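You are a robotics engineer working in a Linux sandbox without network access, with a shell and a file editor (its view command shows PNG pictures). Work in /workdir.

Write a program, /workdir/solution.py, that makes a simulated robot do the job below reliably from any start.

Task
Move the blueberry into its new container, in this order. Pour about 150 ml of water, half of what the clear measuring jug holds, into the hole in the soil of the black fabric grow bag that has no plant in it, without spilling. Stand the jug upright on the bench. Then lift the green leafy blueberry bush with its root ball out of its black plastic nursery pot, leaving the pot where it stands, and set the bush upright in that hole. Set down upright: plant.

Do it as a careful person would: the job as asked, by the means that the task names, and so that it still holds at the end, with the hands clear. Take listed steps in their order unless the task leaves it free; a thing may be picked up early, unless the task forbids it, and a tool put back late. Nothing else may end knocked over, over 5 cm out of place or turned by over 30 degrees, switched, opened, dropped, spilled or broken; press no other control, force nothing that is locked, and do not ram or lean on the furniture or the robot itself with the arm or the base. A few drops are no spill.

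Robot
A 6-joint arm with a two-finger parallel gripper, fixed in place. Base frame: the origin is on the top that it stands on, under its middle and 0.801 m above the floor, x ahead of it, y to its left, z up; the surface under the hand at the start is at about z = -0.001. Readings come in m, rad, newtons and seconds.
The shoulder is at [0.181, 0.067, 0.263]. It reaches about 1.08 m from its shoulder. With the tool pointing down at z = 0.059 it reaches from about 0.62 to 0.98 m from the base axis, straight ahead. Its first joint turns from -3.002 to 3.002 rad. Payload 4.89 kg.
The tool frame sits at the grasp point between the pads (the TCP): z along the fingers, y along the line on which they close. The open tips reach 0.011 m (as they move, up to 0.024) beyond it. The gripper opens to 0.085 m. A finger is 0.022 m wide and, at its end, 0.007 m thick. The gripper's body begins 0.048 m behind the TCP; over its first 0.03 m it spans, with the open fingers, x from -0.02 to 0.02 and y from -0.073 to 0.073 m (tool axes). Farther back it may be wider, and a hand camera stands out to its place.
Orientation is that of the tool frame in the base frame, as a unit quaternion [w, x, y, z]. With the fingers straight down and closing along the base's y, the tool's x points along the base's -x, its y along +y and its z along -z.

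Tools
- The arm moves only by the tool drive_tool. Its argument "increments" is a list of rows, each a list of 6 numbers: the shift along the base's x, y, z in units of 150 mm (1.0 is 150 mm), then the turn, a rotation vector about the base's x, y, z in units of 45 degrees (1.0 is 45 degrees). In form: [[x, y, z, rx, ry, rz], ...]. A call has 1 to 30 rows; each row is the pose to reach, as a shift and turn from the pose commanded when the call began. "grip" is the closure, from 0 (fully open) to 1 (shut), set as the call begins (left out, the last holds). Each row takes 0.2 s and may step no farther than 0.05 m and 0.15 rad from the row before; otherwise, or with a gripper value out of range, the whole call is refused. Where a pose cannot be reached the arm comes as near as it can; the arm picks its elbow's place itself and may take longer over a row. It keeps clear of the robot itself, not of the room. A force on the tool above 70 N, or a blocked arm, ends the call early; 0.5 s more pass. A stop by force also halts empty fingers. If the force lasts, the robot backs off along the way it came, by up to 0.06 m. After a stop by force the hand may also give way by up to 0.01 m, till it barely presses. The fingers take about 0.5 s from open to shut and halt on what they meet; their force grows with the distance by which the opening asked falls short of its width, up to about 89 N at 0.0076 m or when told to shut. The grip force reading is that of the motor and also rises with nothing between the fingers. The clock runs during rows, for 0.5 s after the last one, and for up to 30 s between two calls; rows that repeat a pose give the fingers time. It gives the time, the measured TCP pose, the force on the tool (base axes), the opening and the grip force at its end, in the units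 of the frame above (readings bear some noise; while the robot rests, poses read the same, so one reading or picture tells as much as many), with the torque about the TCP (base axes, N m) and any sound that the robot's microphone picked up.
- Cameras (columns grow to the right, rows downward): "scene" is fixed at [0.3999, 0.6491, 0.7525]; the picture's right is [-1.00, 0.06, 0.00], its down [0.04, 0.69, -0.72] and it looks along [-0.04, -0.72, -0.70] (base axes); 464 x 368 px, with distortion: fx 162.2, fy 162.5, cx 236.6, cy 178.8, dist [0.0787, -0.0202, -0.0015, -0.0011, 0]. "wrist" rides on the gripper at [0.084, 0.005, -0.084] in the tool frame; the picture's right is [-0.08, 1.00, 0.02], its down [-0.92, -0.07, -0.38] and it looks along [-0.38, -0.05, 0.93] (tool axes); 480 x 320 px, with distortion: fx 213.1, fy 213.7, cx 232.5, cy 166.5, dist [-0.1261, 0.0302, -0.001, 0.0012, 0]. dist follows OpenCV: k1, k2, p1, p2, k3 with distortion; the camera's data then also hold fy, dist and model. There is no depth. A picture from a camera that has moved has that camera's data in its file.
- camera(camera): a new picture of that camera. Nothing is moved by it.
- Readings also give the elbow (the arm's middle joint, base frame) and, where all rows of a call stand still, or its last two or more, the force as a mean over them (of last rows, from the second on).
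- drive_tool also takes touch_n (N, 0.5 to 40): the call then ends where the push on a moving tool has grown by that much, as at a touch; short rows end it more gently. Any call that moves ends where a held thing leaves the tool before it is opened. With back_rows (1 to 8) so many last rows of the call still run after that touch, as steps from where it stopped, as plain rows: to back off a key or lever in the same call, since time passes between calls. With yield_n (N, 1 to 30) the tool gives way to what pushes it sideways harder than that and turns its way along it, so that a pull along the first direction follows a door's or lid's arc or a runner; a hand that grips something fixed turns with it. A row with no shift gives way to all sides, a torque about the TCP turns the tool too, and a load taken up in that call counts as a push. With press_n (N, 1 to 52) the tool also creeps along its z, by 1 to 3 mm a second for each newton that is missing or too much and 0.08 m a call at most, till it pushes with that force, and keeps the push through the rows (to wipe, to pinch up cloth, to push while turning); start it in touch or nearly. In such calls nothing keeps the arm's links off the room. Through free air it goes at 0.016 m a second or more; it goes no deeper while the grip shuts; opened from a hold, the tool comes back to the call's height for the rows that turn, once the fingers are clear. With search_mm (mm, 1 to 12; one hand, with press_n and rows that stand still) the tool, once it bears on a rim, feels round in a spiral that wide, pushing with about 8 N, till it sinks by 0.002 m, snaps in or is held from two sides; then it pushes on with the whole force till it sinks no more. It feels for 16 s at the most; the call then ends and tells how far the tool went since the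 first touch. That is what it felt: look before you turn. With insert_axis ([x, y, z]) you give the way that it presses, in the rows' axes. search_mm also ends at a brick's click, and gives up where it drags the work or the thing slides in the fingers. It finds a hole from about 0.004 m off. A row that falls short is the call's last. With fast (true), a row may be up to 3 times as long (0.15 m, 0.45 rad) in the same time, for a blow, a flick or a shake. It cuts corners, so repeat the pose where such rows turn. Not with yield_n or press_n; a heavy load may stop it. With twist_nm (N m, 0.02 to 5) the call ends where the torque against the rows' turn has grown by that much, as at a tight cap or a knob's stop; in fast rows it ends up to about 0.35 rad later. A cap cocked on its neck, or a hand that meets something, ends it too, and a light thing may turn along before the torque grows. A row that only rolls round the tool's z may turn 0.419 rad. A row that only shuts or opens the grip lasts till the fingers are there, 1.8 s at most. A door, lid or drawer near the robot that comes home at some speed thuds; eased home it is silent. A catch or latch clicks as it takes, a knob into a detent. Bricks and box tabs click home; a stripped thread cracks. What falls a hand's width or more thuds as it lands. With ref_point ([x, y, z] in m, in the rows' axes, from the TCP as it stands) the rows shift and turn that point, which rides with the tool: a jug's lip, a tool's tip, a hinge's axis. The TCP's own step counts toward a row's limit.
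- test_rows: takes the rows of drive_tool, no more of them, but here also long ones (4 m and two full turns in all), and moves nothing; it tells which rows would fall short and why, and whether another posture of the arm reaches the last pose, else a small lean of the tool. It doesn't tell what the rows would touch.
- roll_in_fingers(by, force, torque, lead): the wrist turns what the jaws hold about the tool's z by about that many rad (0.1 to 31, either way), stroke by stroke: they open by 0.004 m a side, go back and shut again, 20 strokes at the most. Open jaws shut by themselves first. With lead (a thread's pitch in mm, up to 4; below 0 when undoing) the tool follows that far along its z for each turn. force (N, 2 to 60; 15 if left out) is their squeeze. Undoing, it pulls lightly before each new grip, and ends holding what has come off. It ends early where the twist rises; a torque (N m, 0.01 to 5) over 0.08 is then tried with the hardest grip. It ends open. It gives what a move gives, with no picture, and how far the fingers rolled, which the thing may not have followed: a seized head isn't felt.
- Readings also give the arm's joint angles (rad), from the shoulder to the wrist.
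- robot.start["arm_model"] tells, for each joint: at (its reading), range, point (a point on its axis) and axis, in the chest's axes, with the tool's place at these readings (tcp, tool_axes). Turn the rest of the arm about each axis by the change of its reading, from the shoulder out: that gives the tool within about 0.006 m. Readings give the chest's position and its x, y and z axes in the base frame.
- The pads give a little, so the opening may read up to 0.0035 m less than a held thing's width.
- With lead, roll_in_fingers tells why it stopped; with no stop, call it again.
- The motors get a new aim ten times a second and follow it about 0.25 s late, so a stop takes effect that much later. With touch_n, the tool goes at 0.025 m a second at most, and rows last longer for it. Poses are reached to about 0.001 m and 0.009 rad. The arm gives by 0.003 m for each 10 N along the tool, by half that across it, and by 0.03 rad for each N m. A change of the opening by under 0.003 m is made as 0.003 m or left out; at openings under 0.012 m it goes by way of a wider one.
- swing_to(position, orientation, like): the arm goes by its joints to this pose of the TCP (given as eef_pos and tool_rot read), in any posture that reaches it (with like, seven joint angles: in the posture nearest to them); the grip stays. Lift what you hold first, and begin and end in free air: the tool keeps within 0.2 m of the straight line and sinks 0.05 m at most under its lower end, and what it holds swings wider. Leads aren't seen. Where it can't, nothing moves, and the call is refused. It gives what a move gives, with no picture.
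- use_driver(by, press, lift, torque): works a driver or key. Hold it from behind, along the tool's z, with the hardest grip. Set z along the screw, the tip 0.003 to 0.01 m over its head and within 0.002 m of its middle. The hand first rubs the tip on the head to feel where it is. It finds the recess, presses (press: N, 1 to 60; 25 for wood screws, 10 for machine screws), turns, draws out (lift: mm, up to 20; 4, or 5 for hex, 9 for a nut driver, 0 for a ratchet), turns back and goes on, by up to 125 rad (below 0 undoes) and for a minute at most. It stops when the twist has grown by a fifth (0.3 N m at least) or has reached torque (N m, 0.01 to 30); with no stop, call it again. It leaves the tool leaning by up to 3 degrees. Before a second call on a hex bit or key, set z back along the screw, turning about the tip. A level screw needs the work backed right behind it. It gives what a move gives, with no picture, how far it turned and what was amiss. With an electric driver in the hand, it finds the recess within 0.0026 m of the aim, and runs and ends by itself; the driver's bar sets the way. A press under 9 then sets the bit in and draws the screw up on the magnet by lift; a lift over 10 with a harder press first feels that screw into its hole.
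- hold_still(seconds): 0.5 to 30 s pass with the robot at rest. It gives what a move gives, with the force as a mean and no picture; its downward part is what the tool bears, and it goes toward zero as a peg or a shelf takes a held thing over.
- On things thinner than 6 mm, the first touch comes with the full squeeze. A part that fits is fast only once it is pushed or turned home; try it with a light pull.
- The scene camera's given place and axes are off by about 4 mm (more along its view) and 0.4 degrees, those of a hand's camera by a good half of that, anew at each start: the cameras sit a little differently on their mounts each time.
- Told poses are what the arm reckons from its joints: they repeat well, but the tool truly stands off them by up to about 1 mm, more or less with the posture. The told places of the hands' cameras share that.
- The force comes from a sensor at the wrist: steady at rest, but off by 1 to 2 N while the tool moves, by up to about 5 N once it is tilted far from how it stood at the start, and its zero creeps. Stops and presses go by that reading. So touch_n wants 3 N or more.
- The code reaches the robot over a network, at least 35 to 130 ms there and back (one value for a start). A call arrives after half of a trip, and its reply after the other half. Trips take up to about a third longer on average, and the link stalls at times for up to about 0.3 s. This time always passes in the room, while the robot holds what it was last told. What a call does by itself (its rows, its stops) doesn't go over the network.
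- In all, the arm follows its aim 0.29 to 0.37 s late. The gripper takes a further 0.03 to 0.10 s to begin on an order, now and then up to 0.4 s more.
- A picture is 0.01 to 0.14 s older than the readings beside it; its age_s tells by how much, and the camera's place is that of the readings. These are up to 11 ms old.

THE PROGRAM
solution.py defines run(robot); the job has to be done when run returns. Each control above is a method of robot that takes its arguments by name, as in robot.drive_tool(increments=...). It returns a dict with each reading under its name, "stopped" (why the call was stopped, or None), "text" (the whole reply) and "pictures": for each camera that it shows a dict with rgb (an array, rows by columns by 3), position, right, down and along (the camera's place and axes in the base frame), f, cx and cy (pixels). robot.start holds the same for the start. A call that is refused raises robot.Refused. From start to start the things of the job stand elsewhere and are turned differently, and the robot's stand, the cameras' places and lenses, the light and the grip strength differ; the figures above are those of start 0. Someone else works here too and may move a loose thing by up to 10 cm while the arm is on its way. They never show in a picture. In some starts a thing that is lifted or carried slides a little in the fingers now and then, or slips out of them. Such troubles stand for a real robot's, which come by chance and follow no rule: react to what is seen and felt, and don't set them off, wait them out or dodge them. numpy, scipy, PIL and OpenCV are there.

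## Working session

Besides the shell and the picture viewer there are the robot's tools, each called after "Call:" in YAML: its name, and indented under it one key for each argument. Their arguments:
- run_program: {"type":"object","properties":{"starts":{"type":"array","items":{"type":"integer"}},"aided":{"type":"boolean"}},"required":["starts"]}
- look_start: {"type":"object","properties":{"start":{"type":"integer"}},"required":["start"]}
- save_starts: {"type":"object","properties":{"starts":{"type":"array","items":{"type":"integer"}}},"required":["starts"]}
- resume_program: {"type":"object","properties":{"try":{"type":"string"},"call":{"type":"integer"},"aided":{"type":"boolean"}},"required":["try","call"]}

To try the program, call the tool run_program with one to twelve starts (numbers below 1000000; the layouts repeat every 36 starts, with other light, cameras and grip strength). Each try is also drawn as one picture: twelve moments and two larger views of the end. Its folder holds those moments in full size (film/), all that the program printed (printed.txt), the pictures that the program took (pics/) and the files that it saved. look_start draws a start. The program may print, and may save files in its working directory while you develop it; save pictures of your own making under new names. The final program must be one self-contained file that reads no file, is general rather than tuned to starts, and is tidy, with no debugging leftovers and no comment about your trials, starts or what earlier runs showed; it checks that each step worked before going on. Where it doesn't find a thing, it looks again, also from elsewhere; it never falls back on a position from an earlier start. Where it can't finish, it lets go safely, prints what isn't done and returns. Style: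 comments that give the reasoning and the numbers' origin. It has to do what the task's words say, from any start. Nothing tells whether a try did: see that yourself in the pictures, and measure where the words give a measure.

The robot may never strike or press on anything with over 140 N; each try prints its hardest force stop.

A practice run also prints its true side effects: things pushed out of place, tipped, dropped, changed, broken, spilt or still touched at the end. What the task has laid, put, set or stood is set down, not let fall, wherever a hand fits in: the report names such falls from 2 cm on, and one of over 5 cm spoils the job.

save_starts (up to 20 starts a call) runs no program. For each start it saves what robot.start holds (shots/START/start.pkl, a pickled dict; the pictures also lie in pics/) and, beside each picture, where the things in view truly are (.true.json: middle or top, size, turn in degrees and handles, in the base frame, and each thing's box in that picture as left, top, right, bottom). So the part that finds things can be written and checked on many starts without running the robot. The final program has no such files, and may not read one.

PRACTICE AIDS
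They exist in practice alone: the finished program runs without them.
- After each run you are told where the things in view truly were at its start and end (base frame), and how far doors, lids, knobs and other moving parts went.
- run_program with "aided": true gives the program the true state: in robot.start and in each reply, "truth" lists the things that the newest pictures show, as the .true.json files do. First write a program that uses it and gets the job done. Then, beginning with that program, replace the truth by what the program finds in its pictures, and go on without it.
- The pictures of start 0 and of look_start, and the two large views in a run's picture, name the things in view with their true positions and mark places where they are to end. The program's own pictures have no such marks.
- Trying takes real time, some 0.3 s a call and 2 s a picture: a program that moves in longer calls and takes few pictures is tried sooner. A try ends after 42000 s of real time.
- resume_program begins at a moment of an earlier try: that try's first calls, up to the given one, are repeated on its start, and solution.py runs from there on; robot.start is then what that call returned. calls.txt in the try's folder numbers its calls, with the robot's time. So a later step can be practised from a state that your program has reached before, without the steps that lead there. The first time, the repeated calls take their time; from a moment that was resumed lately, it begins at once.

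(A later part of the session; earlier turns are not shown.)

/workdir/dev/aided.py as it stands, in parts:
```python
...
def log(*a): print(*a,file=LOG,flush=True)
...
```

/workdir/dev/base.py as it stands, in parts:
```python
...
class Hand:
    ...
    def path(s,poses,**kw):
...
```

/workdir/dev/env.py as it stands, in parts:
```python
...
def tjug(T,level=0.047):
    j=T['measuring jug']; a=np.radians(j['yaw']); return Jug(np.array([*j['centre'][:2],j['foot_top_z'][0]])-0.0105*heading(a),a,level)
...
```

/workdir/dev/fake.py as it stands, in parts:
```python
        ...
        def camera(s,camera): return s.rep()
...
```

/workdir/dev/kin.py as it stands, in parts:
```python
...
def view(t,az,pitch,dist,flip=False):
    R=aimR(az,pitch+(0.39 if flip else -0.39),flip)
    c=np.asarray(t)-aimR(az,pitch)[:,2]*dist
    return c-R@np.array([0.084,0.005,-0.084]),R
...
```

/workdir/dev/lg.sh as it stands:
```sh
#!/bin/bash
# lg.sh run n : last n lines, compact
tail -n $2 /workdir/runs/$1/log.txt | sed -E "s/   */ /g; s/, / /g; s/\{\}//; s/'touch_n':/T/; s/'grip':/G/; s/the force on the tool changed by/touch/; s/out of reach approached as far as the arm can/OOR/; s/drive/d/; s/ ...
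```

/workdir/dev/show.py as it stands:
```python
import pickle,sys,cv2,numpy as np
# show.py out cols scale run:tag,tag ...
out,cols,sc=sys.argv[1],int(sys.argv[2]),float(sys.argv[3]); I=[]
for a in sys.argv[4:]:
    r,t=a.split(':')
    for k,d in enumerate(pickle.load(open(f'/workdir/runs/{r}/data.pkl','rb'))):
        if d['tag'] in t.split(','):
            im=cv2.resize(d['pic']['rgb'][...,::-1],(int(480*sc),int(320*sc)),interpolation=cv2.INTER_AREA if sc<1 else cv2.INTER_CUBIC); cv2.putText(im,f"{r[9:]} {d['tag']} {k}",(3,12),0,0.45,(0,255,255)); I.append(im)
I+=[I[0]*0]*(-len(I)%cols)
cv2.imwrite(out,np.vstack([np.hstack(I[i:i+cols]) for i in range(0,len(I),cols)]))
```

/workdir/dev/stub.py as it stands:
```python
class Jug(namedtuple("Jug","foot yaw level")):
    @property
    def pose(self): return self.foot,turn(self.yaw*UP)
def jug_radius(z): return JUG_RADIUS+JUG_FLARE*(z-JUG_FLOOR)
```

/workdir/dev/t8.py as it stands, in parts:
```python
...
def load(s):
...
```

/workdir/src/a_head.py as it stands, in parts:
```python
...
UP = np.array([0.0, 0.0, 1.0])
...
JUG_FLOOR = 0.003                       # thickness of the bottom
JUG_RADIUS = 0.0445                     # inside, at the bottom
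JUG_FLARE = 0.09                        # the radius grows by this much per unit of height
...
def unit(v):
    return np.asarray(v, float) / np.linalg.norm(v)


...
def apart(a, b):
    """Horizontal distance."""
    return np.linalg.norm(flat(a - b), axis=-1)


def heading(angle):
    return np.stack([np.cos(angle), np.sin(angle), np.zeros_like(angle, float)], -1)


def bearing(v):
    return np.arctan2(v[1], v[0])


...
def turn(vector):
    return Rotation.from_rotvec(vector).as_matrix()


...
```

```bash
cd /workdir && cat > dev/grips.py <<'E'
exec(open('/workdir/dev/env.py').read())
import glob
for f in sorted(sum((glob.glob(f'/workdir/runs/{a}*/calls.pkl') for a in sys.argv[1:]),[])):
    C=pickle.load(open(f,'rb'))
    for i,c in enumerate(C[:-1]):
        r=c['r']
        if 'grip' in c['k'] and 'grip' not in C[i+1]['k'] and r['finger_gap']<0.01 and r['eef_pos'][2]>0.3:
            def rel(c):
                R=Rotation.from_quat(np.roll(c['r']['tool_rot'],-1)).as_matrix(); return R.T@(np.array(c['truth']['blueberry plant']['centre'])-c['r']['eef_pos'])
            o=[]
            for d in C[i+1:i+12]:
                if 'grip' in d['k']: break
                o.append(d)
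            print(f.split('/')[-2],'F%.0f'%r['gripper_force'],(rel(c)*1000).round(),*['%s F%.0f t%d'%(((rel(d)-rel(c))*1000).round(),d['r']['gripper_force'],d['truth']['blueberry plant']['tilt']) for d in (o[0],o[min(7,len(o)-1)])],'end tilt',C[-1]['truth']['blueberry plant']['tilt'])
E
python dev/grips.py 021
```

```text
021_start42 F50 [-147.   22.   31.] [-1.  1. -2.] F49 t10 [-12.   0.  -6.] F48 t12 end tilt 1
021_start50 F57 [-147.   21.   29.] [0. 1. 0.] F56 t10 [-1.  2. -5.] F56 t14 end tilt 2
021_start51 F45 [-147.   22.   30.] [-0. -0.  1.] F46 t10 [-1.  0. -2.] F45 t11 end tilt 2
021_start52 F22 [-146.   21.   29.] [-19.   0.  -2.] F22 t11 [-30.   0.  -2.] F21 t11 end tilt 1
021_start53 F22 [-147.   22.   30.] [-19.  -1.  -1.] F21 t10 [-30.   0.  -3.] F21 t11 end tilt 1
021_start54 F42 [-146.   22.   31.] [-0. -1.  1.] F42 t10 [-1.  0. -2.] F42 t13 end tilt 2
021_start55 F37 [-146.   21.   30.] [-1.  1. -0.] F37 t10 [-1.  2. -3.] F37 t11 end tilt 2
021_start56 F39 [-147.   21.   30.] [-1.  0. -3.] F39 t10 [-7.  1. -3.] F39 t11 end tilt 1
021_start57 F41 [-146.   22.   32.] [-2.  1. -5.] F40 t11 [-6.  1. -4.] F40 t12 end tilt 1
021_start58 F47 [-146.   21.   31.] [-0.  0. -2.] F47 t11 [-0.  1. -2.] F47 t11 end tilt 1
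021_start59 F44 [-147.   20.   30.] [ 0.  1. -2.] F44 t11 [-1.  1. -3.] F44 t12 end tilt 1
021_start60 F38 [-146.   22.   31.] [-24.  -2. -26.] F32 t6 [-16.  -3. -24.] F32 t6 end tilt 2
021_start60 F38 [-146.   22.   31.] [-28.  -1. -22.] F34 t8 [-17.  -1. -28.] F34 t6 end tilt 2
021_start60 F39 [-147.   21.   30.] [-1.  1. -3.] F38 t12 [-5.  1. -3.] F37 t11 end tilt 2
```

```bash
cd /workdir && n=$(grep -n "'touch_n': 3.5" runs/021_start60/log.txt | head -1 | cut -d: -f1); t=$(wc -l < runs/021_start60/log.txt); dev/lg.sh 021_start60 $((t-n+1)) 150 | head -12;  python dev/show.py dev/a.png 4 0.85 021_start50:bag,pot 021_start55:bag,pot 021_start53:cane,bush
```

```text
 d 175.3 [0.7298 -0.391 0.3955] [-0.4 -5.4 2.5] 0.02 0.3 {T 3.5} ([0.772 -0.421 0.254] -175.0 0) 
 d 176.8 [0.7296 -0.3907 0.3954] [-0.34 -4.26 2.74] 0.0037 38.3 {G 1.0} ([0.772 -0.422 0.254] -176.0 0) 
 d 180.5 [0.8012 -0.4069 0.431] [1.0 -5.3 -20.2] 0.0 32.1  ([0.795 -0.426 0.261] -174.0 6) 
 d 182.0 [0.7993 -0.4068 0.4231] [-5.3 -3.8 6.6] 0.0 32.1  ([0.792 -0.426 0.261] -174.0 6) 
 d 184.8 [0.7986 -0.4075 0.4298] [-2.23 -4.69 -5.59] 0.02 0.3 {G 0.765} ([0.794 -0.423 0.261] -175.0 6) 
 d 188.3 [0.73 -0.391 0.3961] [0.1 -5.1 2.6] 0.02 0.1  ([0.771 -0.418 0.254] -176.0 1) 
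 d 189.4 [0.7305 -0.3908 0.3956] [0.3 -5.3 2.42] 0.02 0.0 {G 0.765} ([0.771 -0.418 0.254] -176.0 1) 
 d 190.4 [0.7305 -0.3908 0.3956] [0.29 -5.31 2.34] 0.02 0.1  ([0.771 -0.418 0.254] -176.0 1) 
 d 199.1 [0.5363 -0.3481 0.372] [0.4 -5.4 2.3] 0.02 0.1 {T 3.5} ([0.771 -0.418 0.254] -176.0 1) 
 h 200.1 [0.5364 -0.3481 0.372] [0.53 -5.4 2.32] 0.02 0.0  ([0.771 -0.418 0.254] -176.0 1) 
 d 201.7 [0.5364 -0.3481 0.3719] [0.5 -5.38 2.31] 0.0851 0.1 {G 0.0} ([0.728 0.005 0.066] -44.0 0) 
 d 204.5 [0.6075 -0.3049 0.523] [0.0 -5.0 3.0] 0.0851 0.1  ([0.771 -0.418 0.254] -176.0 1) 
```

View /workdir/dev/a.png

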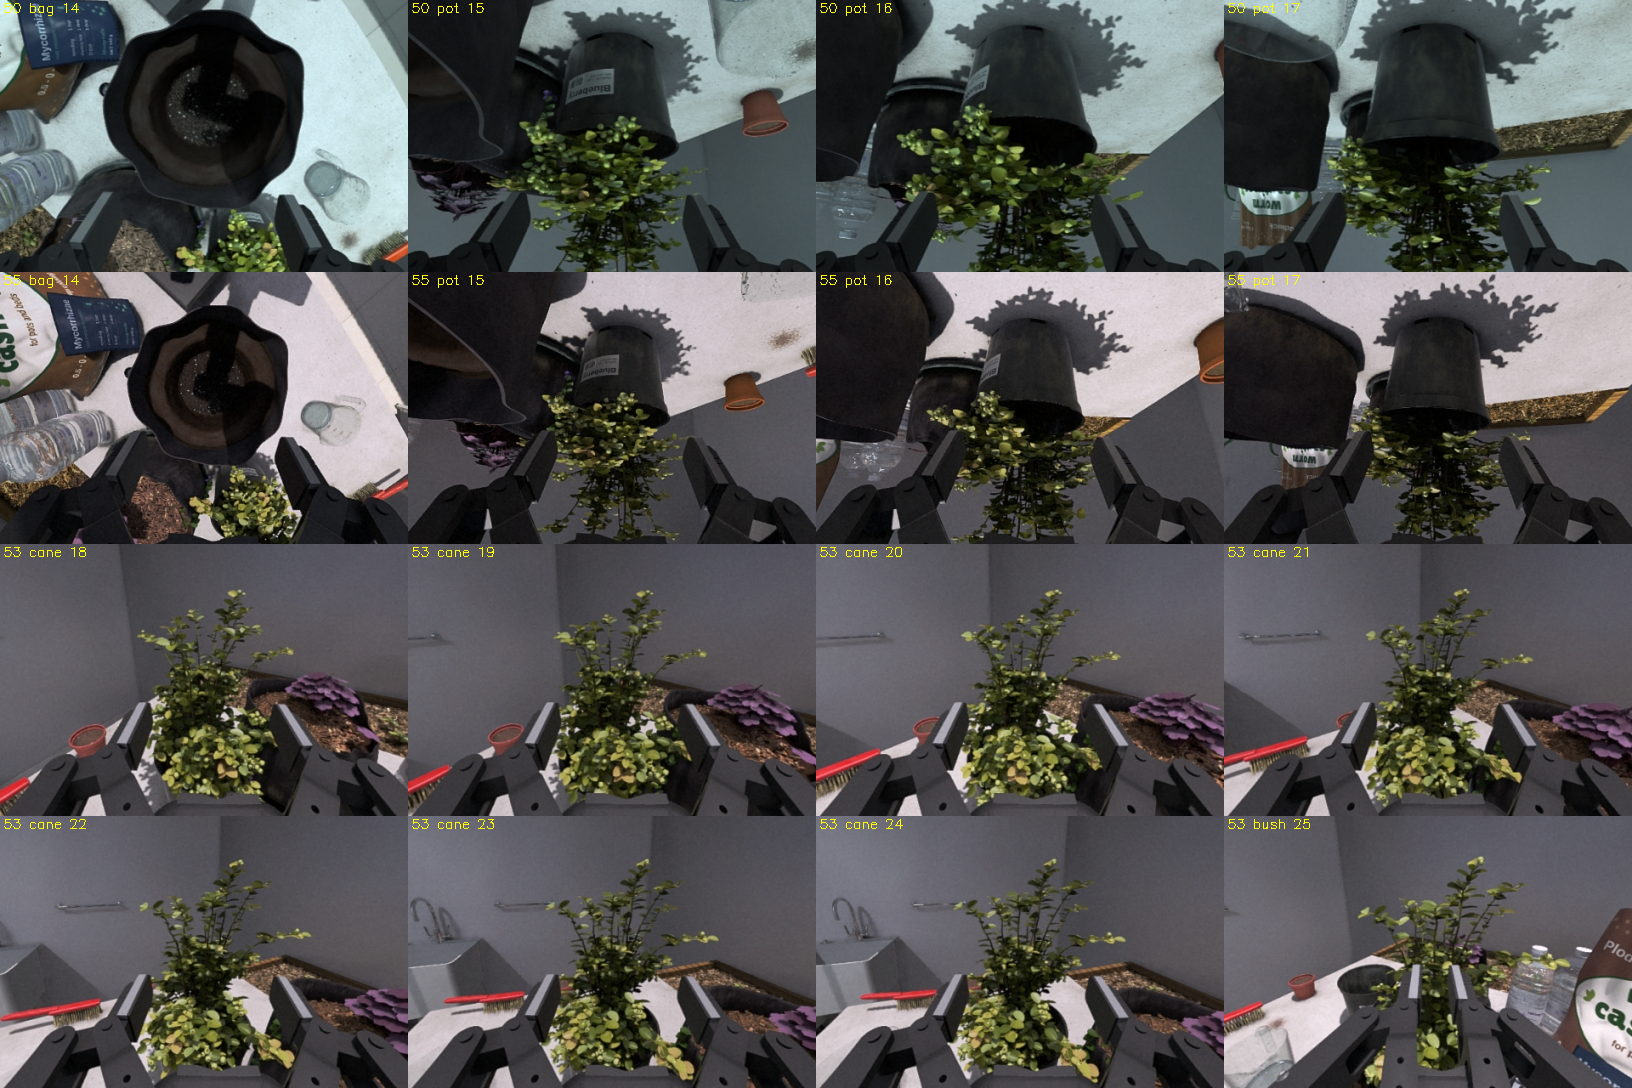

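```bash
cd /workdir && cat > src/c_vision.py <<'E'
# ---------------------------------------------------------------- pictures

class View:
    """A picture with its camera.  Things are found by reading it where their models would show."""

    def __init__(self, picture, pose=None, opening=None):
        self.position = np.array(picture["position"], float)
        self.axes = np.column_stack([picture[k] for k in ("right", "down", "along")])
        self.focal = np.array([picture["f"], picture.get("fy", picture["f"])])
        self.middle = np.array([picture["cx"], picture["cy"]])
        self.distortion = picture.get("dist", [0.0] * 5)
        # In logarithms, exposure and colour cast are offsets.  The pale bench sets the zero.
        colour = np.log(cv2.GaussianBlur(picture["rgb"].astype(np.float32), (0, 0), 0.7) + 6)
        grey = colour.mean(2)
        low, high = np.percentile(grey, [80, 97])
        self.colour = colour - np.median(colour[(grey >= low) & (grey <= high)], 0)
        if pose is not None:
            self.colour[self.fingers(pose, opening)] = np.nan
        self.light = self.colour.mean(2)
        self.slope = np.dstack(np.gradient(self.light)[::-1])

    def fingers(self, pose, opening):
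        """Where the gripper hides the view."""
        mask = np.zeros(self.colour.shape[:2], np.uint8)
        half = opening / 2
        finger = [(half, 0.026), (half + 0.011, 0.026), (half - 0.006, -0.03), (half + 0.038, -0.02)]
        link = [(half - 0.006, -0.02), (half + 0.038, -0.015), (0.08, -0.06), (0.0, -0.06)]
        for part, side in product((finger, link, [(0, -0.044), (0.08, -0.044), (0, -0.08), (0.08, -0.08)]), (1, -1)):
            corners = pose[0] + [[x, side * y, z] for y, z in part for x in (-0.014, 0.02)] @ pose[1].T
            cv2.fillConvexPoly(mask, cv2.convexHull(self.project(corners, 9.0).astype(np.int32)), 1)
        return cv2.dilate(mask, np.ones((5, 5))) > 0

    def project(self, points, widest=2.0):
        """Pixels; far outside the picture for what lies behind or beyond the lens model's range."""
        x, y, z = np.moveaxis((points - self.position) @ self.axes, -1, 0)
        x, y = x / np.maximum(z, 1e-3), y / np.maximum(z, 1e-3)
        k1, k2, p1, p2, k3 = self.distortion
        r2 = np.minimum(x * x + y * y, 4.0)
        gain = 1 + r2 * (k1 + r2 * (k2 + r2 * k3))
        bent = np.stack([x * gain + 2 * p1 * x * y + p2 * (r2 + 2 * x * x),
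                         y * gain + 2 * p2 * x * y + p1 * (r2 + 2 * y * y)], -1)
        return np.where((np.hypot(x, y) < widest)[..., None], bent * self.focal + self.middle, -1e4)

    @staticmethod
    def read(image, pixels):
        """The image at these pixels; NaN where it shows nothing."""
        column = pixels.reshape(-1, 1, 2).astype(np.float32)
        parts = [cv2.remap(image, column[i:i + 30000], None, cv2.INTER_LINEAR, borderValue=(np.nan,) * 4)
                 for i in range(0, len(column), 30000)]
        return np.concatenate(parts).reshape(pixels.shape[:-1] + image.shape[2:])

    def at(self, image, points):
        return self.read(image, self.project(points))


def jug_radius(height):
    return JUG_RADIUS + JUG_FLARE * (height - JUG_FLOOR)


class Jug(namedtuple("Jug", "foot yaw level")):
    @property
    def pose(self):
        return self.foot, turn(self.yaw * UP)
E
cat >> dev/env.py <<'E'
import glob,warnings
warnings.filterwarnings('ignore')
def runs(*pats): return sorted(r for p in pats or ('017','019','021','022','023') for r in glob.glob(f'/workdir/runs/{p}*') if os.path.exists(r+'/data.pkl'))
def load(r,*tags):
    o=[]
    for d in pickle.load(open(r+'/data.pkl','rb')):
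        if d['tag'] in tags:
            v=View(d['pic'],d['pose'],d['opening']); v.rgb=d['pic']['rgb']; v.T=d['truth']; v.tag=d['tag']; v.pose=d['pose']; o.append(v)
    return o
def mont(I,cols,out='/workdir/dev/a.png'):
    I=[np.dstack([i]*3) if i.ndim==2 else i for i in I]; I=[np.nan_to_num(i).clip(0,255).astype(np.uint8) for i in I]; I+=[I[0]*0]*(-len(I)%cols)
    cv2.imwrite(out,np.vstack([np.hstack(I[i:i+cols]) for i in range(0,len(I),cols)])[...,::-1])
def facing(v,c,half,n):
    # points of a plane through c square to the line of sight, upright
    d=unit(c-v.position); r=unit(np.cross(d,UP)); u=np.cross(r,d); a=np.linspace(-half,half,n)
    P=c+a[None,:,None]*r-a[:,None,None]*u
    def to(Q):
        Q=Q-v.position; Q=Q*(((c-v.position)@d)/(Q@d))[...,None]+v.position-c; return np.stack([Q@r+half,half-Q@u],-1)/(2*half)*(n-1)
    return P,to
def txt(im,t):
    im=np.ascontiguousarray(np.nan_to_num(np.dstack([im]*3) if im.ndim==2 else im).clip(0,255).astype(np.uint8)); cv2.putText(im,str(t),(3,12),0,0.45,(255,255,0)); return im
E
cat > dev/t10.py <<'E'
exec(open('/workdir/dev/env.py').read())
I=[];S=set()
for r in runs():
    T=pickle.load(open(r+'/data.pkl','rb'))[5]['truth']; S.add(str([T[k]['size'] for k in ('measuring jug','open grow bag')]))
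print(S)
for r in runs('021_start53','021_start57'):
    V=load(r,'jug','jug2'); V=V[:4]+V[5:6]
    for v in V:
        j=tjug(v.T); P,to=facing(v,j.foot+0.075*UP,0.115,330); im=v.at(v.rgb.astype(np.float32),P); im[np.isnan(v.at(v.light,P))]*=[1,1,3]
        I.append(im)
    for v in V:
        j=tjug(v.T); P,to=facing(v,j.foot+0.075*UP,0.115,330); c=v.colour; I.append(np.dstack([v.at(np.linalg.norm(v.slope,axis=2),P)*5000]+[v.at((c[...,1]+c[...,2])/2-c[...,0],P)*800+40]*2))
mont(I,5)
E
python dev/t10.py
```

```text
{'[[0.173, 0.12, 0.145], [0.334, 0.335, 0.153]]'}
```

View /workdir/dev/a.png

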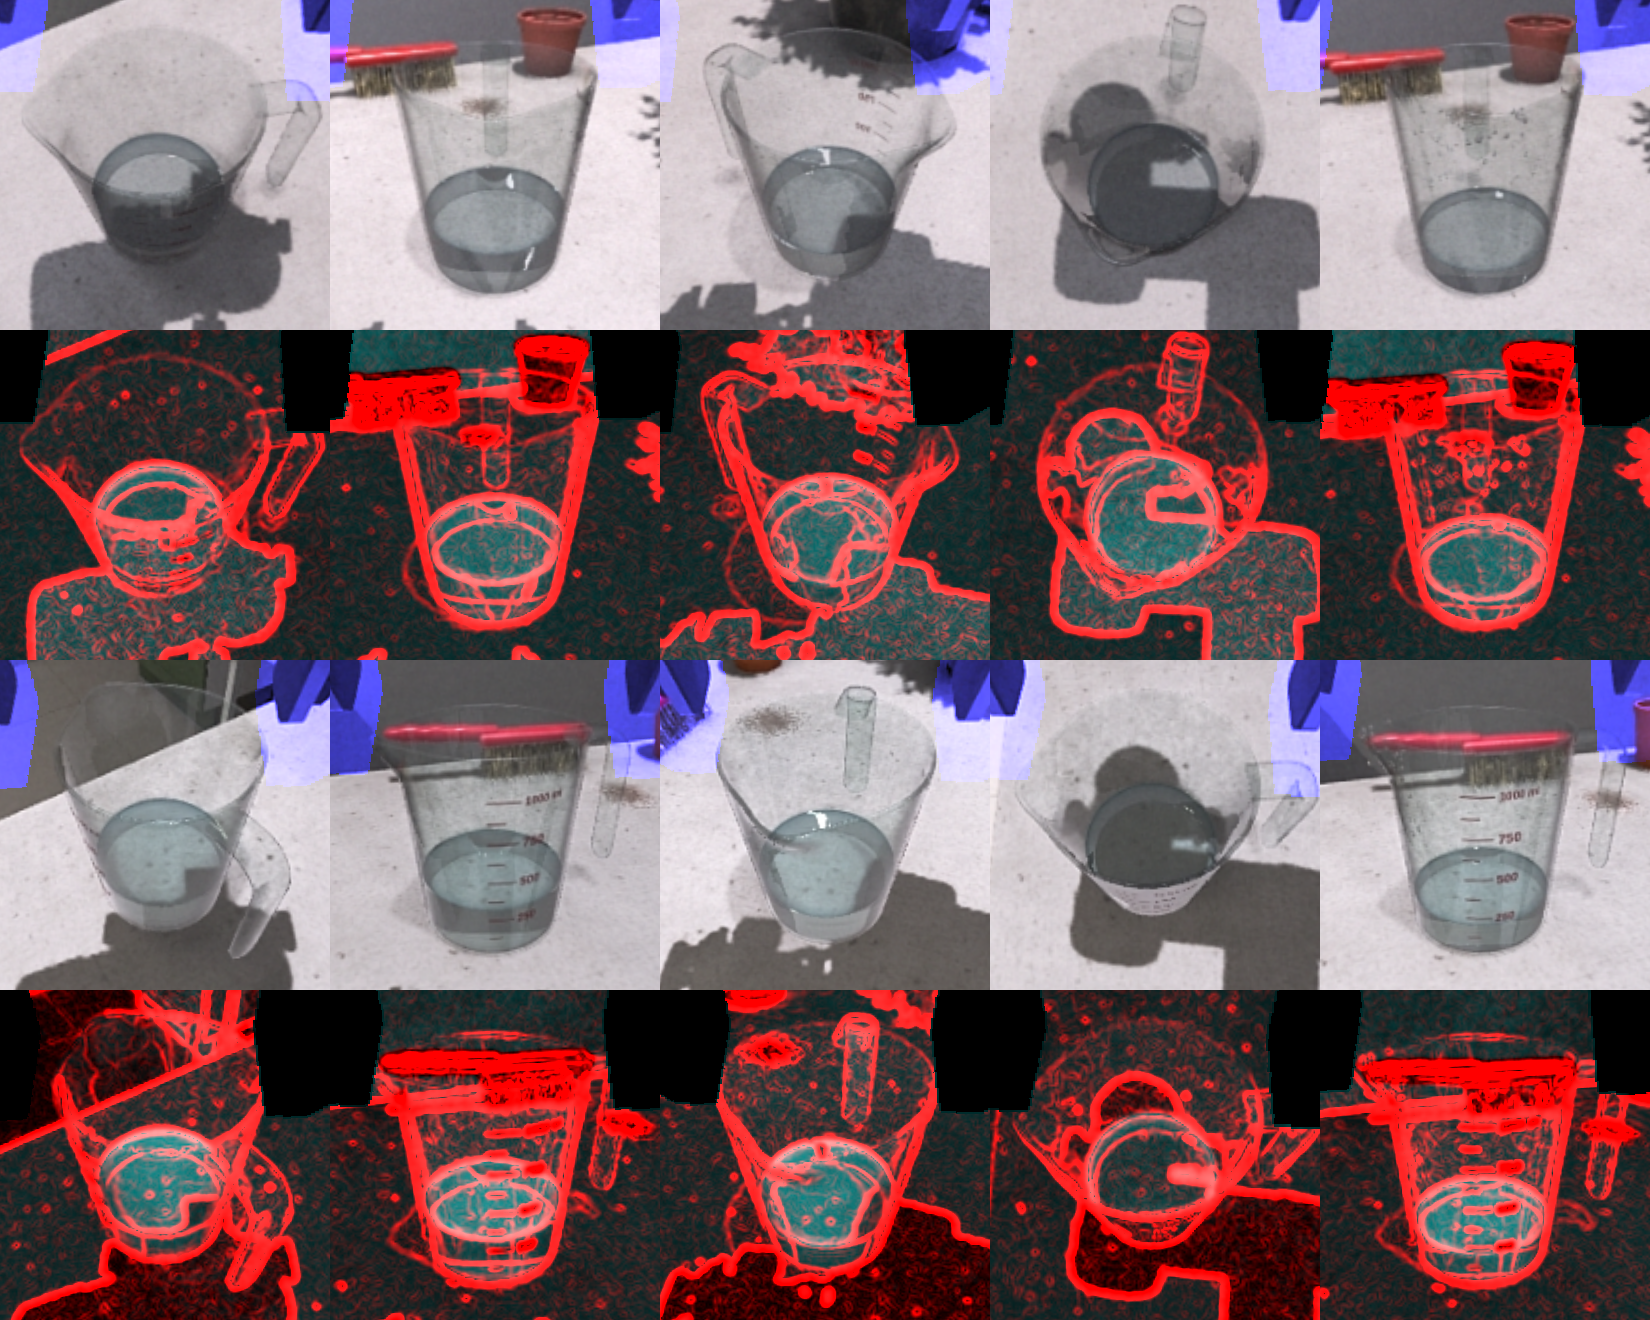

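```bash
cd /workdir && python - <<'E'
s=open('src/c_vision.py').read()
s=s.replace('''

def jug_radius''','''
    def edge(self, points, tangents, faint=0.015):
        """For an outline that runs anticlockwise: 1 where it is darker inside, -1 where lighter.

        Slopes well above faint (per pixel) count alike, so hard shadows don't outweigh glass."""
        pixels = self.project(points)
        along = self.project(points + 1e-3 * tangents) - pixels
        slope = self.read(self.slope, pixels)
        across = slope[..., 1] * along[..., 0] - slope[..., 0] * along[..., 1]
        size = (np.sum(slope ** 2, -1) + faint ** 2) * (np.sum(along ** 2, -1) + 1e-9)
        return np.nan_to_num(across / np.sqrt(size)) ** 3


def jug_radius''',1)
open('src/c_vision.py','w').write(s)
E
cat > dev/t10.py <<'E'
exec(open('/workdir/dev/env.py').read())
V=[v for r in runs('019','021') for v in load(r,'jug')]
rr=np.arange(0.03,0.11,0.0005); zz=np.arange(0.16,-0.015,-0.0005); R,Z=np.meshgrid(rr,zz); A=np.zeros((5,)+R.shape)
for v in V:
    j=tjug(v.T); a0=bearing(v.position-j.foot); D=apart(v.position,j.foot)
    for k,ang in enumerate((np.pi+np.linspace(-1.3,1.3,5),np.linspace(-1.3,1.3,5))):
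        for a in a0+ang: A[k]+=v.edge(j.foot+R[...,None]*heading(a)+Z[...,None]*UP,heading(a+np.pi/2))/5
    b=np.arccos((jug_radius(v.position[2]-j.foot[2])+0.003)/D)
    for s in (1,-1): A[2]+=v.edge(j.foot+R[...,None]*heading(a0+s*b)+Z[...,None]*UP,s*(UP+0.09*heading(a0+s*b)))/2
    g=np.linalg.norm(v.slope,axis=2); g=g**2/(g**2+0.015**2)
    ridge=np.tanh((cv2.GaussianBlur(v.light,(0,0),1.3)-v.light)/0.012)
    A[3]+=np.nan_to_num(v.at(ridge,j.foot+R[...,None]*heading(j.yaw)+Z[...,None]*UP))*2
    A[4]+=np.nan_to_num(v.at(ridge,j.foot-R[...,None]*heading(j.yaw)+Z[...,None]*UP))*2
A/=len(V); I=[]
for a in A:
    im=cv2.resize(np.dstack([128+a*200]*3),None,fx=2,fy=2)
    for r in np.arange(0.04,0.11,0.01):
        for z in np.arange(0,0.16,0.01): cv2.circle(im,(int(round((r-0.03)*4000)),int(round((0.16-z)*4000))),2 if round(z*100)%5==0 and round(r*100)%5==0 else 1,(255,0,0),-1)
    I.append(im)
mont(I,5)
for z in (0.01,0.03,0.06,0.09,0.12,0.135): i=np.argmin(abs(zz-z)); print(z,rr[A[2,i].argmax()].round(4),A[2,i].max().round(2),rr[A[2,i].argmin()].round(4),A[2,i].min().round(2))
E
python dev/t10.py
```

```text
0.01 0.05 0.42 0.03 -0.16
0.03 0.052 0.42 0.0385 -0.17
0.06 0.0545 0.44 0.04 -0.19
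0.09 0.056 0.41 0.0455 -0.17
0.12 0.0585 0.29 0.0495 -0.23
0.135 0.061 0.19 0.0515 -0.19
```

View /workdir/dev/a.png

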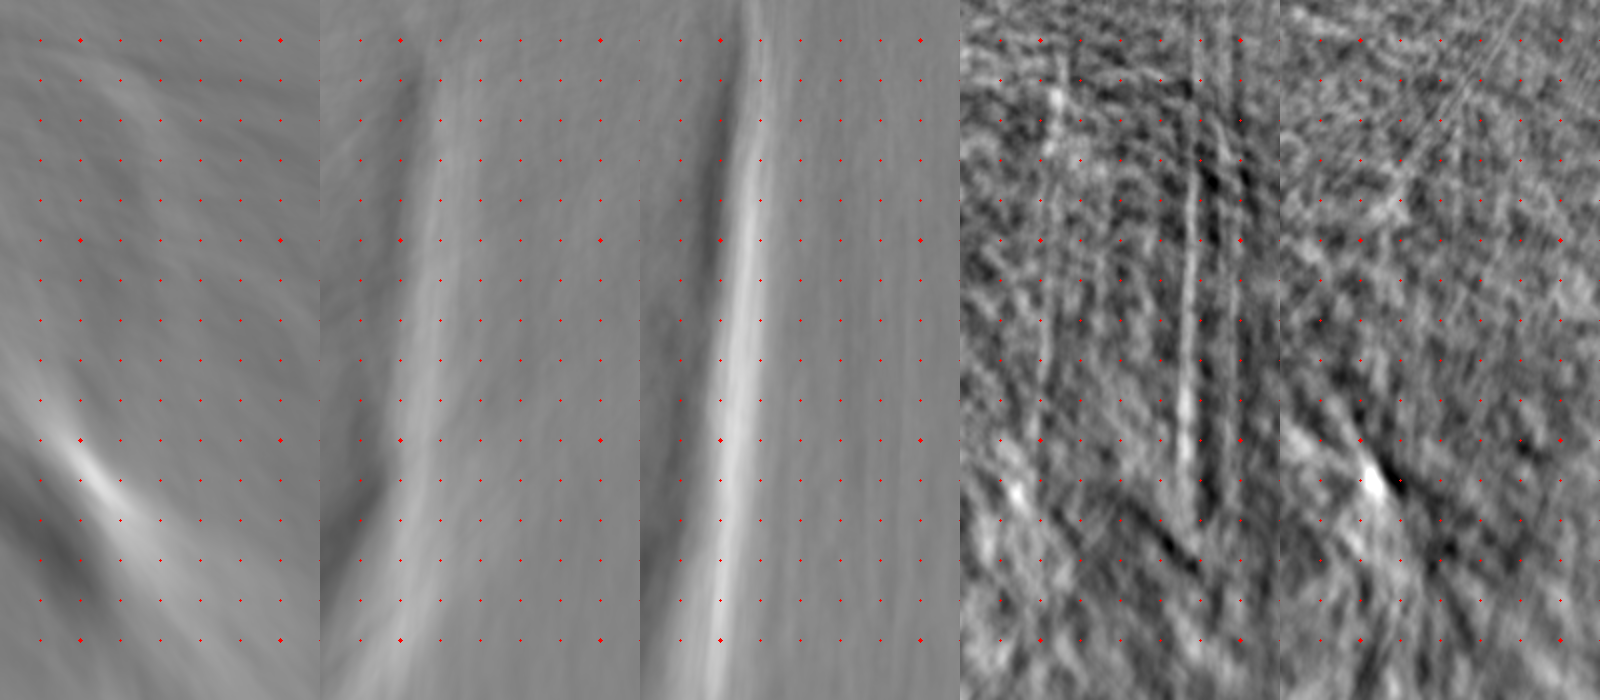

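```bash
cd /workdir && python - <<'E'
s=open('src/c_vision.py').read()
s=s.replace('''        self.slope = np.dstack(np.gradient(self.light)[::-1])
''','''        # Scaled by the steepest slope nearby, so that hard shadows don't outweigh clear plastic.
        slope = np.dstack(np.gradient(self.light)[::-1])
        steepest = cv2.dilate(np.nan_to_num(np.sum(slope ** 2, 2)), np.ones((5, 5)))
        self.slope = slope / np.sqrt(steepest + GRAIN ** 2)[..., None]
''')
a=s.index("    def edge("); b=s.index("def jug_radius")
s=s[:a]+'''    def edge(self, points, tangents):
        """For an outline that runs anticlockwise: 1 where it is darker inside, -1 where lighter."""
        pixels = self.project(points)
        along = self.project(points + 1e-3 * tangents) - pixels
        along /= np.linalg.norm(along, axis=-1, keepdims=True) + 1e-9
        slope = np.nan_to_num(self.read(self.slope, pixels))
        across = slope[..., 1] * along[..., 0] - slope[..., 0] * along[..., 1]
        return across ** 5 / (np.sum(slope ** 2, -1) + 1e-6) ** 1.5     # drops fast with the angle


'''+s[b:]
s=s.replace('''class View:''','''GRAIN = 0.015       # slope of log brightness per pixel that noise and the bench's speckle reach


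class View:''')
open('src/c_vision.py','w').write(s)
s=open('dev/t10.py').read()
a=s.index("    g=np.linalg"); b=s.index("A/=len")
s=s[:a]+'''    X,Y=np.meshgrid(rr,zz-0.08); h=heading(j.yaw); l=heading(j.yaw+np.pi/2)
    for z in (0.045,0.065,0.085,0.105):
        P=j.foot+X[...,None]*h+Y[...,None]*l+z*UP; e=v.edge(P,UP); A[3]+=abs(e)*0.75-0.1
        c=j.foot+0.091*h; side=unit(np.cross(c-v.position,UP)); A[4]+=e*np.sign((P-c)@side)*0.75
'''+s[b:]
s=s.replace("np.linspace(-1.3,1.3,5))):","np.linspace(-0.7,0.7,5))):")
open('dev/t10.py','w').write(s)
E
python dev/t10.py
```

```text
0.01 0.05 0.19 0.0305 -0.07
0.03 0.0515 0.17 0.038 -0.08
0.06 0.0545 0.21 0.0395 -0.05
0.09 0.0565 0.19 0.0465 -0.08
0.12 0.058 0.13 0.049 -0.09
0.135 0.0615 0.08 0.0515 -0.08
```

View /workdir/dev/a.png

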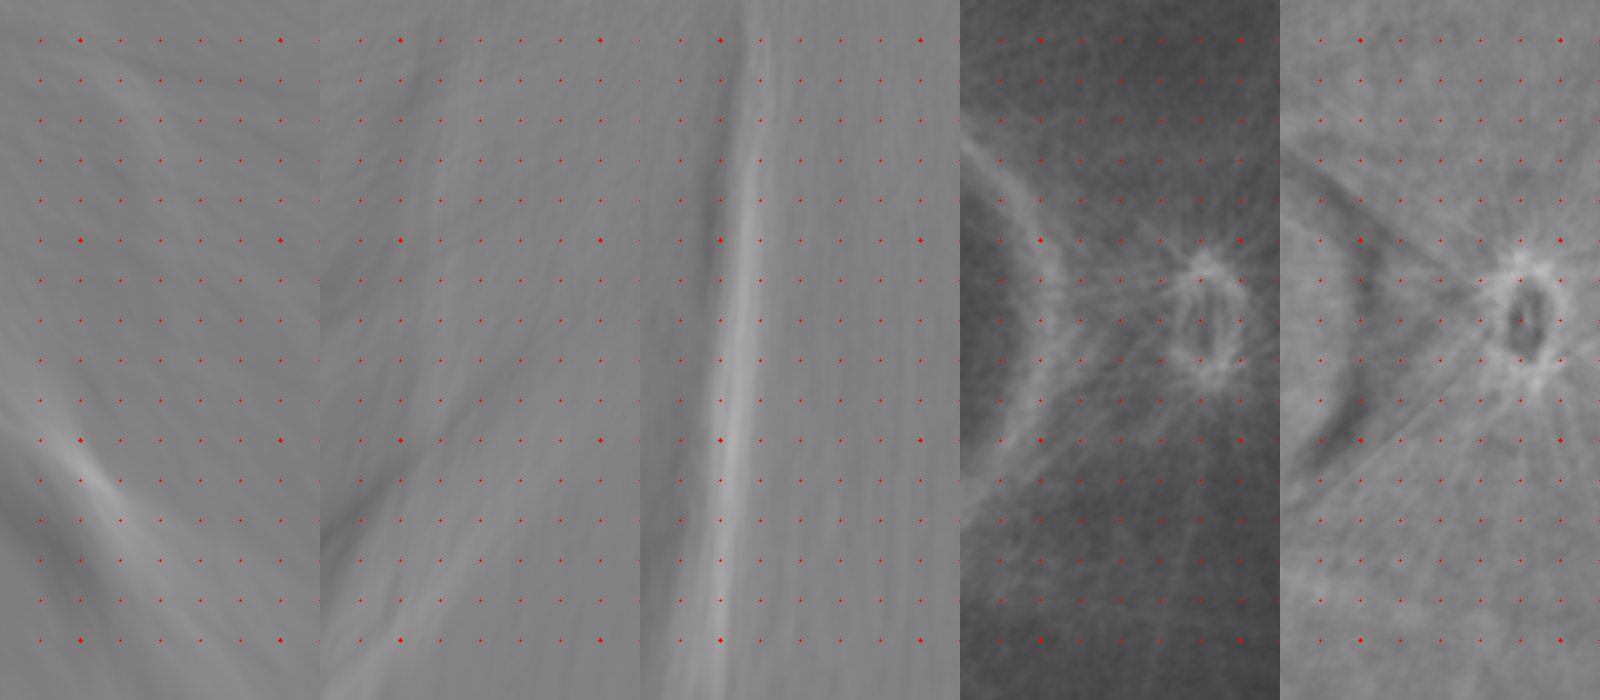

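```bash
cd /workdir && cat > dev/t11.py <<'E'
exec(open('/workdir/dev/env.py').read())
from scipy.optimize import minimize
def arc(v,c,r,a0,half,n=24):
    a=bearing(v.position-c)+a0+np.linspace(-half,half,n); return v.edge(c+r*heading(a),heading(a+np.pi/2)).mean()
def sides(v,f,r0,fl,z):
    a0=bearing(v.position-f); b=np.arccos(min(1,(r0+fl*(v.position[2]-f[2]))/apart(v.position,f)))
    return np.mean([v.edge(f+(r0+fl*z)[:,None]*heading(a0+s*b)+z[:,None]*UP,s*(UP+fl*heading(a0+s*b))).mean() for s in (1,-1)])
def parts(V,p,g):
    f=p[:3]; L=p[3]; r0,fl,dw,rb,rr=g
    return np.mean([[sides(v,f,r0,fl,np.linspace(0.01,0.125,14)),arc(v,f+L*UP,r0+fl*L-dw,np.pi,1.4),-arc(v,f+L*UP,r0+fl*L-dw,0,1.0),arc(v,f,rb,0,1.1),arc(v,f+0.145*UP,rr,np.pi,1.7)] for v in V],0)
G=np.array([0.0492,0.078,0.002,0.048,0.0605]); D=[]
for r in runs('019','021'):
    V=load(r,'jug'); V=V[:4] if '44' not in r else V[-4:]; j=tjug(V[0].T); D.append([V,np.r_[j.foot,0.043],j])
def nm(f,x,s): return minimize(f,x,method='Nelder-Mead',options=dict(initial_simplex=np.vstack([x,x+np.diag(s)]),xatol=1e-4,fatol=1e-4)).x
for it in range(2):
    for d in D: d[1]=nm(lambda p:-parts(d[0],p,G).sum(),d[1],[0.002]*4)
    G=nm(lambda g:-sum(parts(d[0],d[1],g).sum() for d in D),G,[0.001,0.01,0.001,0.001,0.001]); print(G.round(4).tolist())
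for V,p,j in D: print(((p[:3]-j.foot)*1000).round(1),(p[3]*1000).round(1),parts(V,p,G))
# graduation
A=0;N=0; aa=np.linspace(-np.pi,np.pi,900); zz=np.arange(0.15,0,-0.00025); a,z=np.meshgrid(aa,zz)
for V,p,j in D:
    for v in V:
        c=v.colour; red=c[...,0]-c[...,1]; red=red-cv2.medianBlur(np.nan_to_num(red),5)*0-cv2.GaussianBlur(red,(0,0),3)
        P=p[:3]+(G[0]+G[1]*z)[...,None]*heading(a+j.yaw)+z[...,None]*UP; d=v.position-P; w=np.maximum((d*heading(a+j.yaw)).sum(-1)/np.linalg.norm(d,axis=-1),0)**2
        A=A+np.nan_to_num(np.clip(v.at(red,P),-0.1,0.1))*w; N=N+w
A=A/N; mont([128+A*3000],1); from scipy.signal import find_peaks
for s in (1,-1):
    pr=A[:,abs(aa-s*np.pi/2)<0.1].mean(1); print(zz[find_peaks(pr,prominence=0.01)[0]].round(4).tolist())
E
time python dev/t11.py
```

```text
[0.049, 0.079, 0.0022, 0.0481, 0.0607]
[0.0489, 0.08, 0.0023, 0.048, 0.0607]
[ 4.5 -0.5 -1.9] 43.5 [0.247 0.548 0.045 0.284 0.098]
[ 3.6 -3.8 -1.2] 40.0 [ 0.48   0.622 -0.026  0.325  0.022]
[-2.1  0.1 -2. ] 46.2 [0.458 0.374 0.157 0.259 0.158]
[ 2.8 -2.4 -2.5] 44.3 [0.246 0.485 0.114 0.14  0.121]
[ 0.1  2.7 -5.9] 41.3 [0.352 0.363 0.142 0.259 0.037]
[ 6.   0.8 -4.6] 45.4 [0.214 0.589 0.124 0.186 0.148]
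[-0.7  8.5 -0.6] 41.2 [0.283 0.354 0.159 0.292 0.018]
[ 4.4  0.  -0.7] 43.7 [0.571 0.593 0.045 0.219 0.132]
[ 1.  -5.9 -4.4] 44.8 [0.306 0.475 0.099 0.285 0.036]
[ 0.2  5.2 -0. ] 42.1 [0.23  0.5   0.07  0.204 0.007]
[-0.2 -4.   0.4] 39.9 [ 0.507  0.586  0.084  0.35  -0.005]
[-1.  -0.1 -2. ] 44.3 [0.399 0.376 0.06  0.122 0.12 ]
[-1.7  2.4 -9.8] 45.8 [0.332 0.475 0.073 0.249 0.19 ]
[ 2.  -2.2 -3.9] 45.8 [0.35  0.548 0.149 0.271 0.15 ]
[-3.8 -0.4 -7.1] 44.9 [0.347 0.523 0.133 0.098 0.229]
[ 3.4 -2.6 -2.3] 46.3 [ 0.251  0.526  0.031 -0.14   0.196]
[-4.3  1.6 -1.8] 46.3 [ 0.485  0.624 -0.098  0.276  0.236]
[ 3.5 -4.3 -1.1] 41.2 [0.367 0.557 0.15  0.222 0.045]
[-0.7 -5.4 -4.8] 43.1 [0.401 0.539 0.139 0.181 0.137]
[-0.1  4.7 -1. ] 41.7 [ 0.144  0.404  0.058  0.321 -0.011]
[ 1.   0.1 -3.7] 45.7 [0.2   0.209 0.128 0.019 0.077]
[-5.  -3.4 -2.6] 44.0 [0.4   0.361 0.076 0.331 0.093]
[ 5.3 -3.5 -3.4] 44.2 [0.303 0.392 0.064 0.267 0.115]
[-2.5  2.5  5.1] 39.4 [ 0.468  0.556 -0.005  0.281 -0.012]
[]
[0.1202, 0.0945, 0.0665, 0.0375]
real	0m59.564s
user	0m58.285s
sys	0m1.028s
```

View /workdir/dev/a.png

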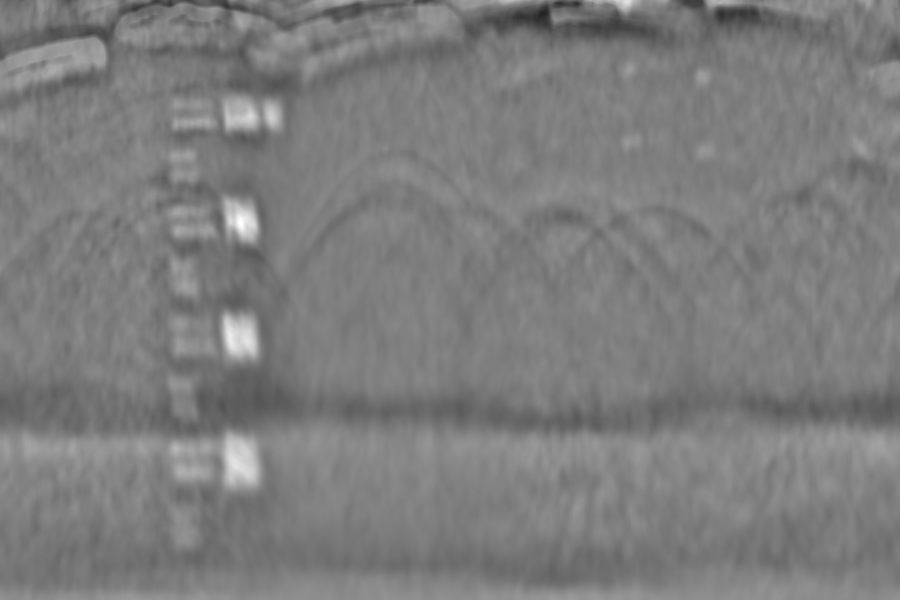

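```bash
cd /workdir && cat > dev/t12.py <<'E'
exec(open('/workdir/dev/env.py').read())
I=[]
for r in runs('021_start53','021_start57','021_start42','019_start44','021_start50','021_start60'):
    V=load(r,'jug','survey','jug2'); v=V[0]; im=np.mean([w.rgb for w in V],0); im=255*(im/255)**0.5
    for s in (1,-1):
        W=lambda p:v.project(v.pose[0]+np.array(p)@v.pose[1].T); c=W([0,s*0.046,0.0]).astype(int)-40
        cr=cv2.resize(im[c[1]:c[1]+80,c[0]:c[0]+80],None,fx=5,fy=5,interpolation=cv2.INTER_CUBIC).clip(0,255).astype(np.uint8)
        for x in (-0.011,0.011):
            for y in (0.0425,0.0495):
                for z in (0.011,-0.0265): cv2.circle(cr,tuple(((W([x,s*y,z])-c)*5+2).astype(int)),2,(255,0,0),-1)
        I.append(cr)
mont(I,4)
E
python dev/t12.py
```

```text
(no output)
```

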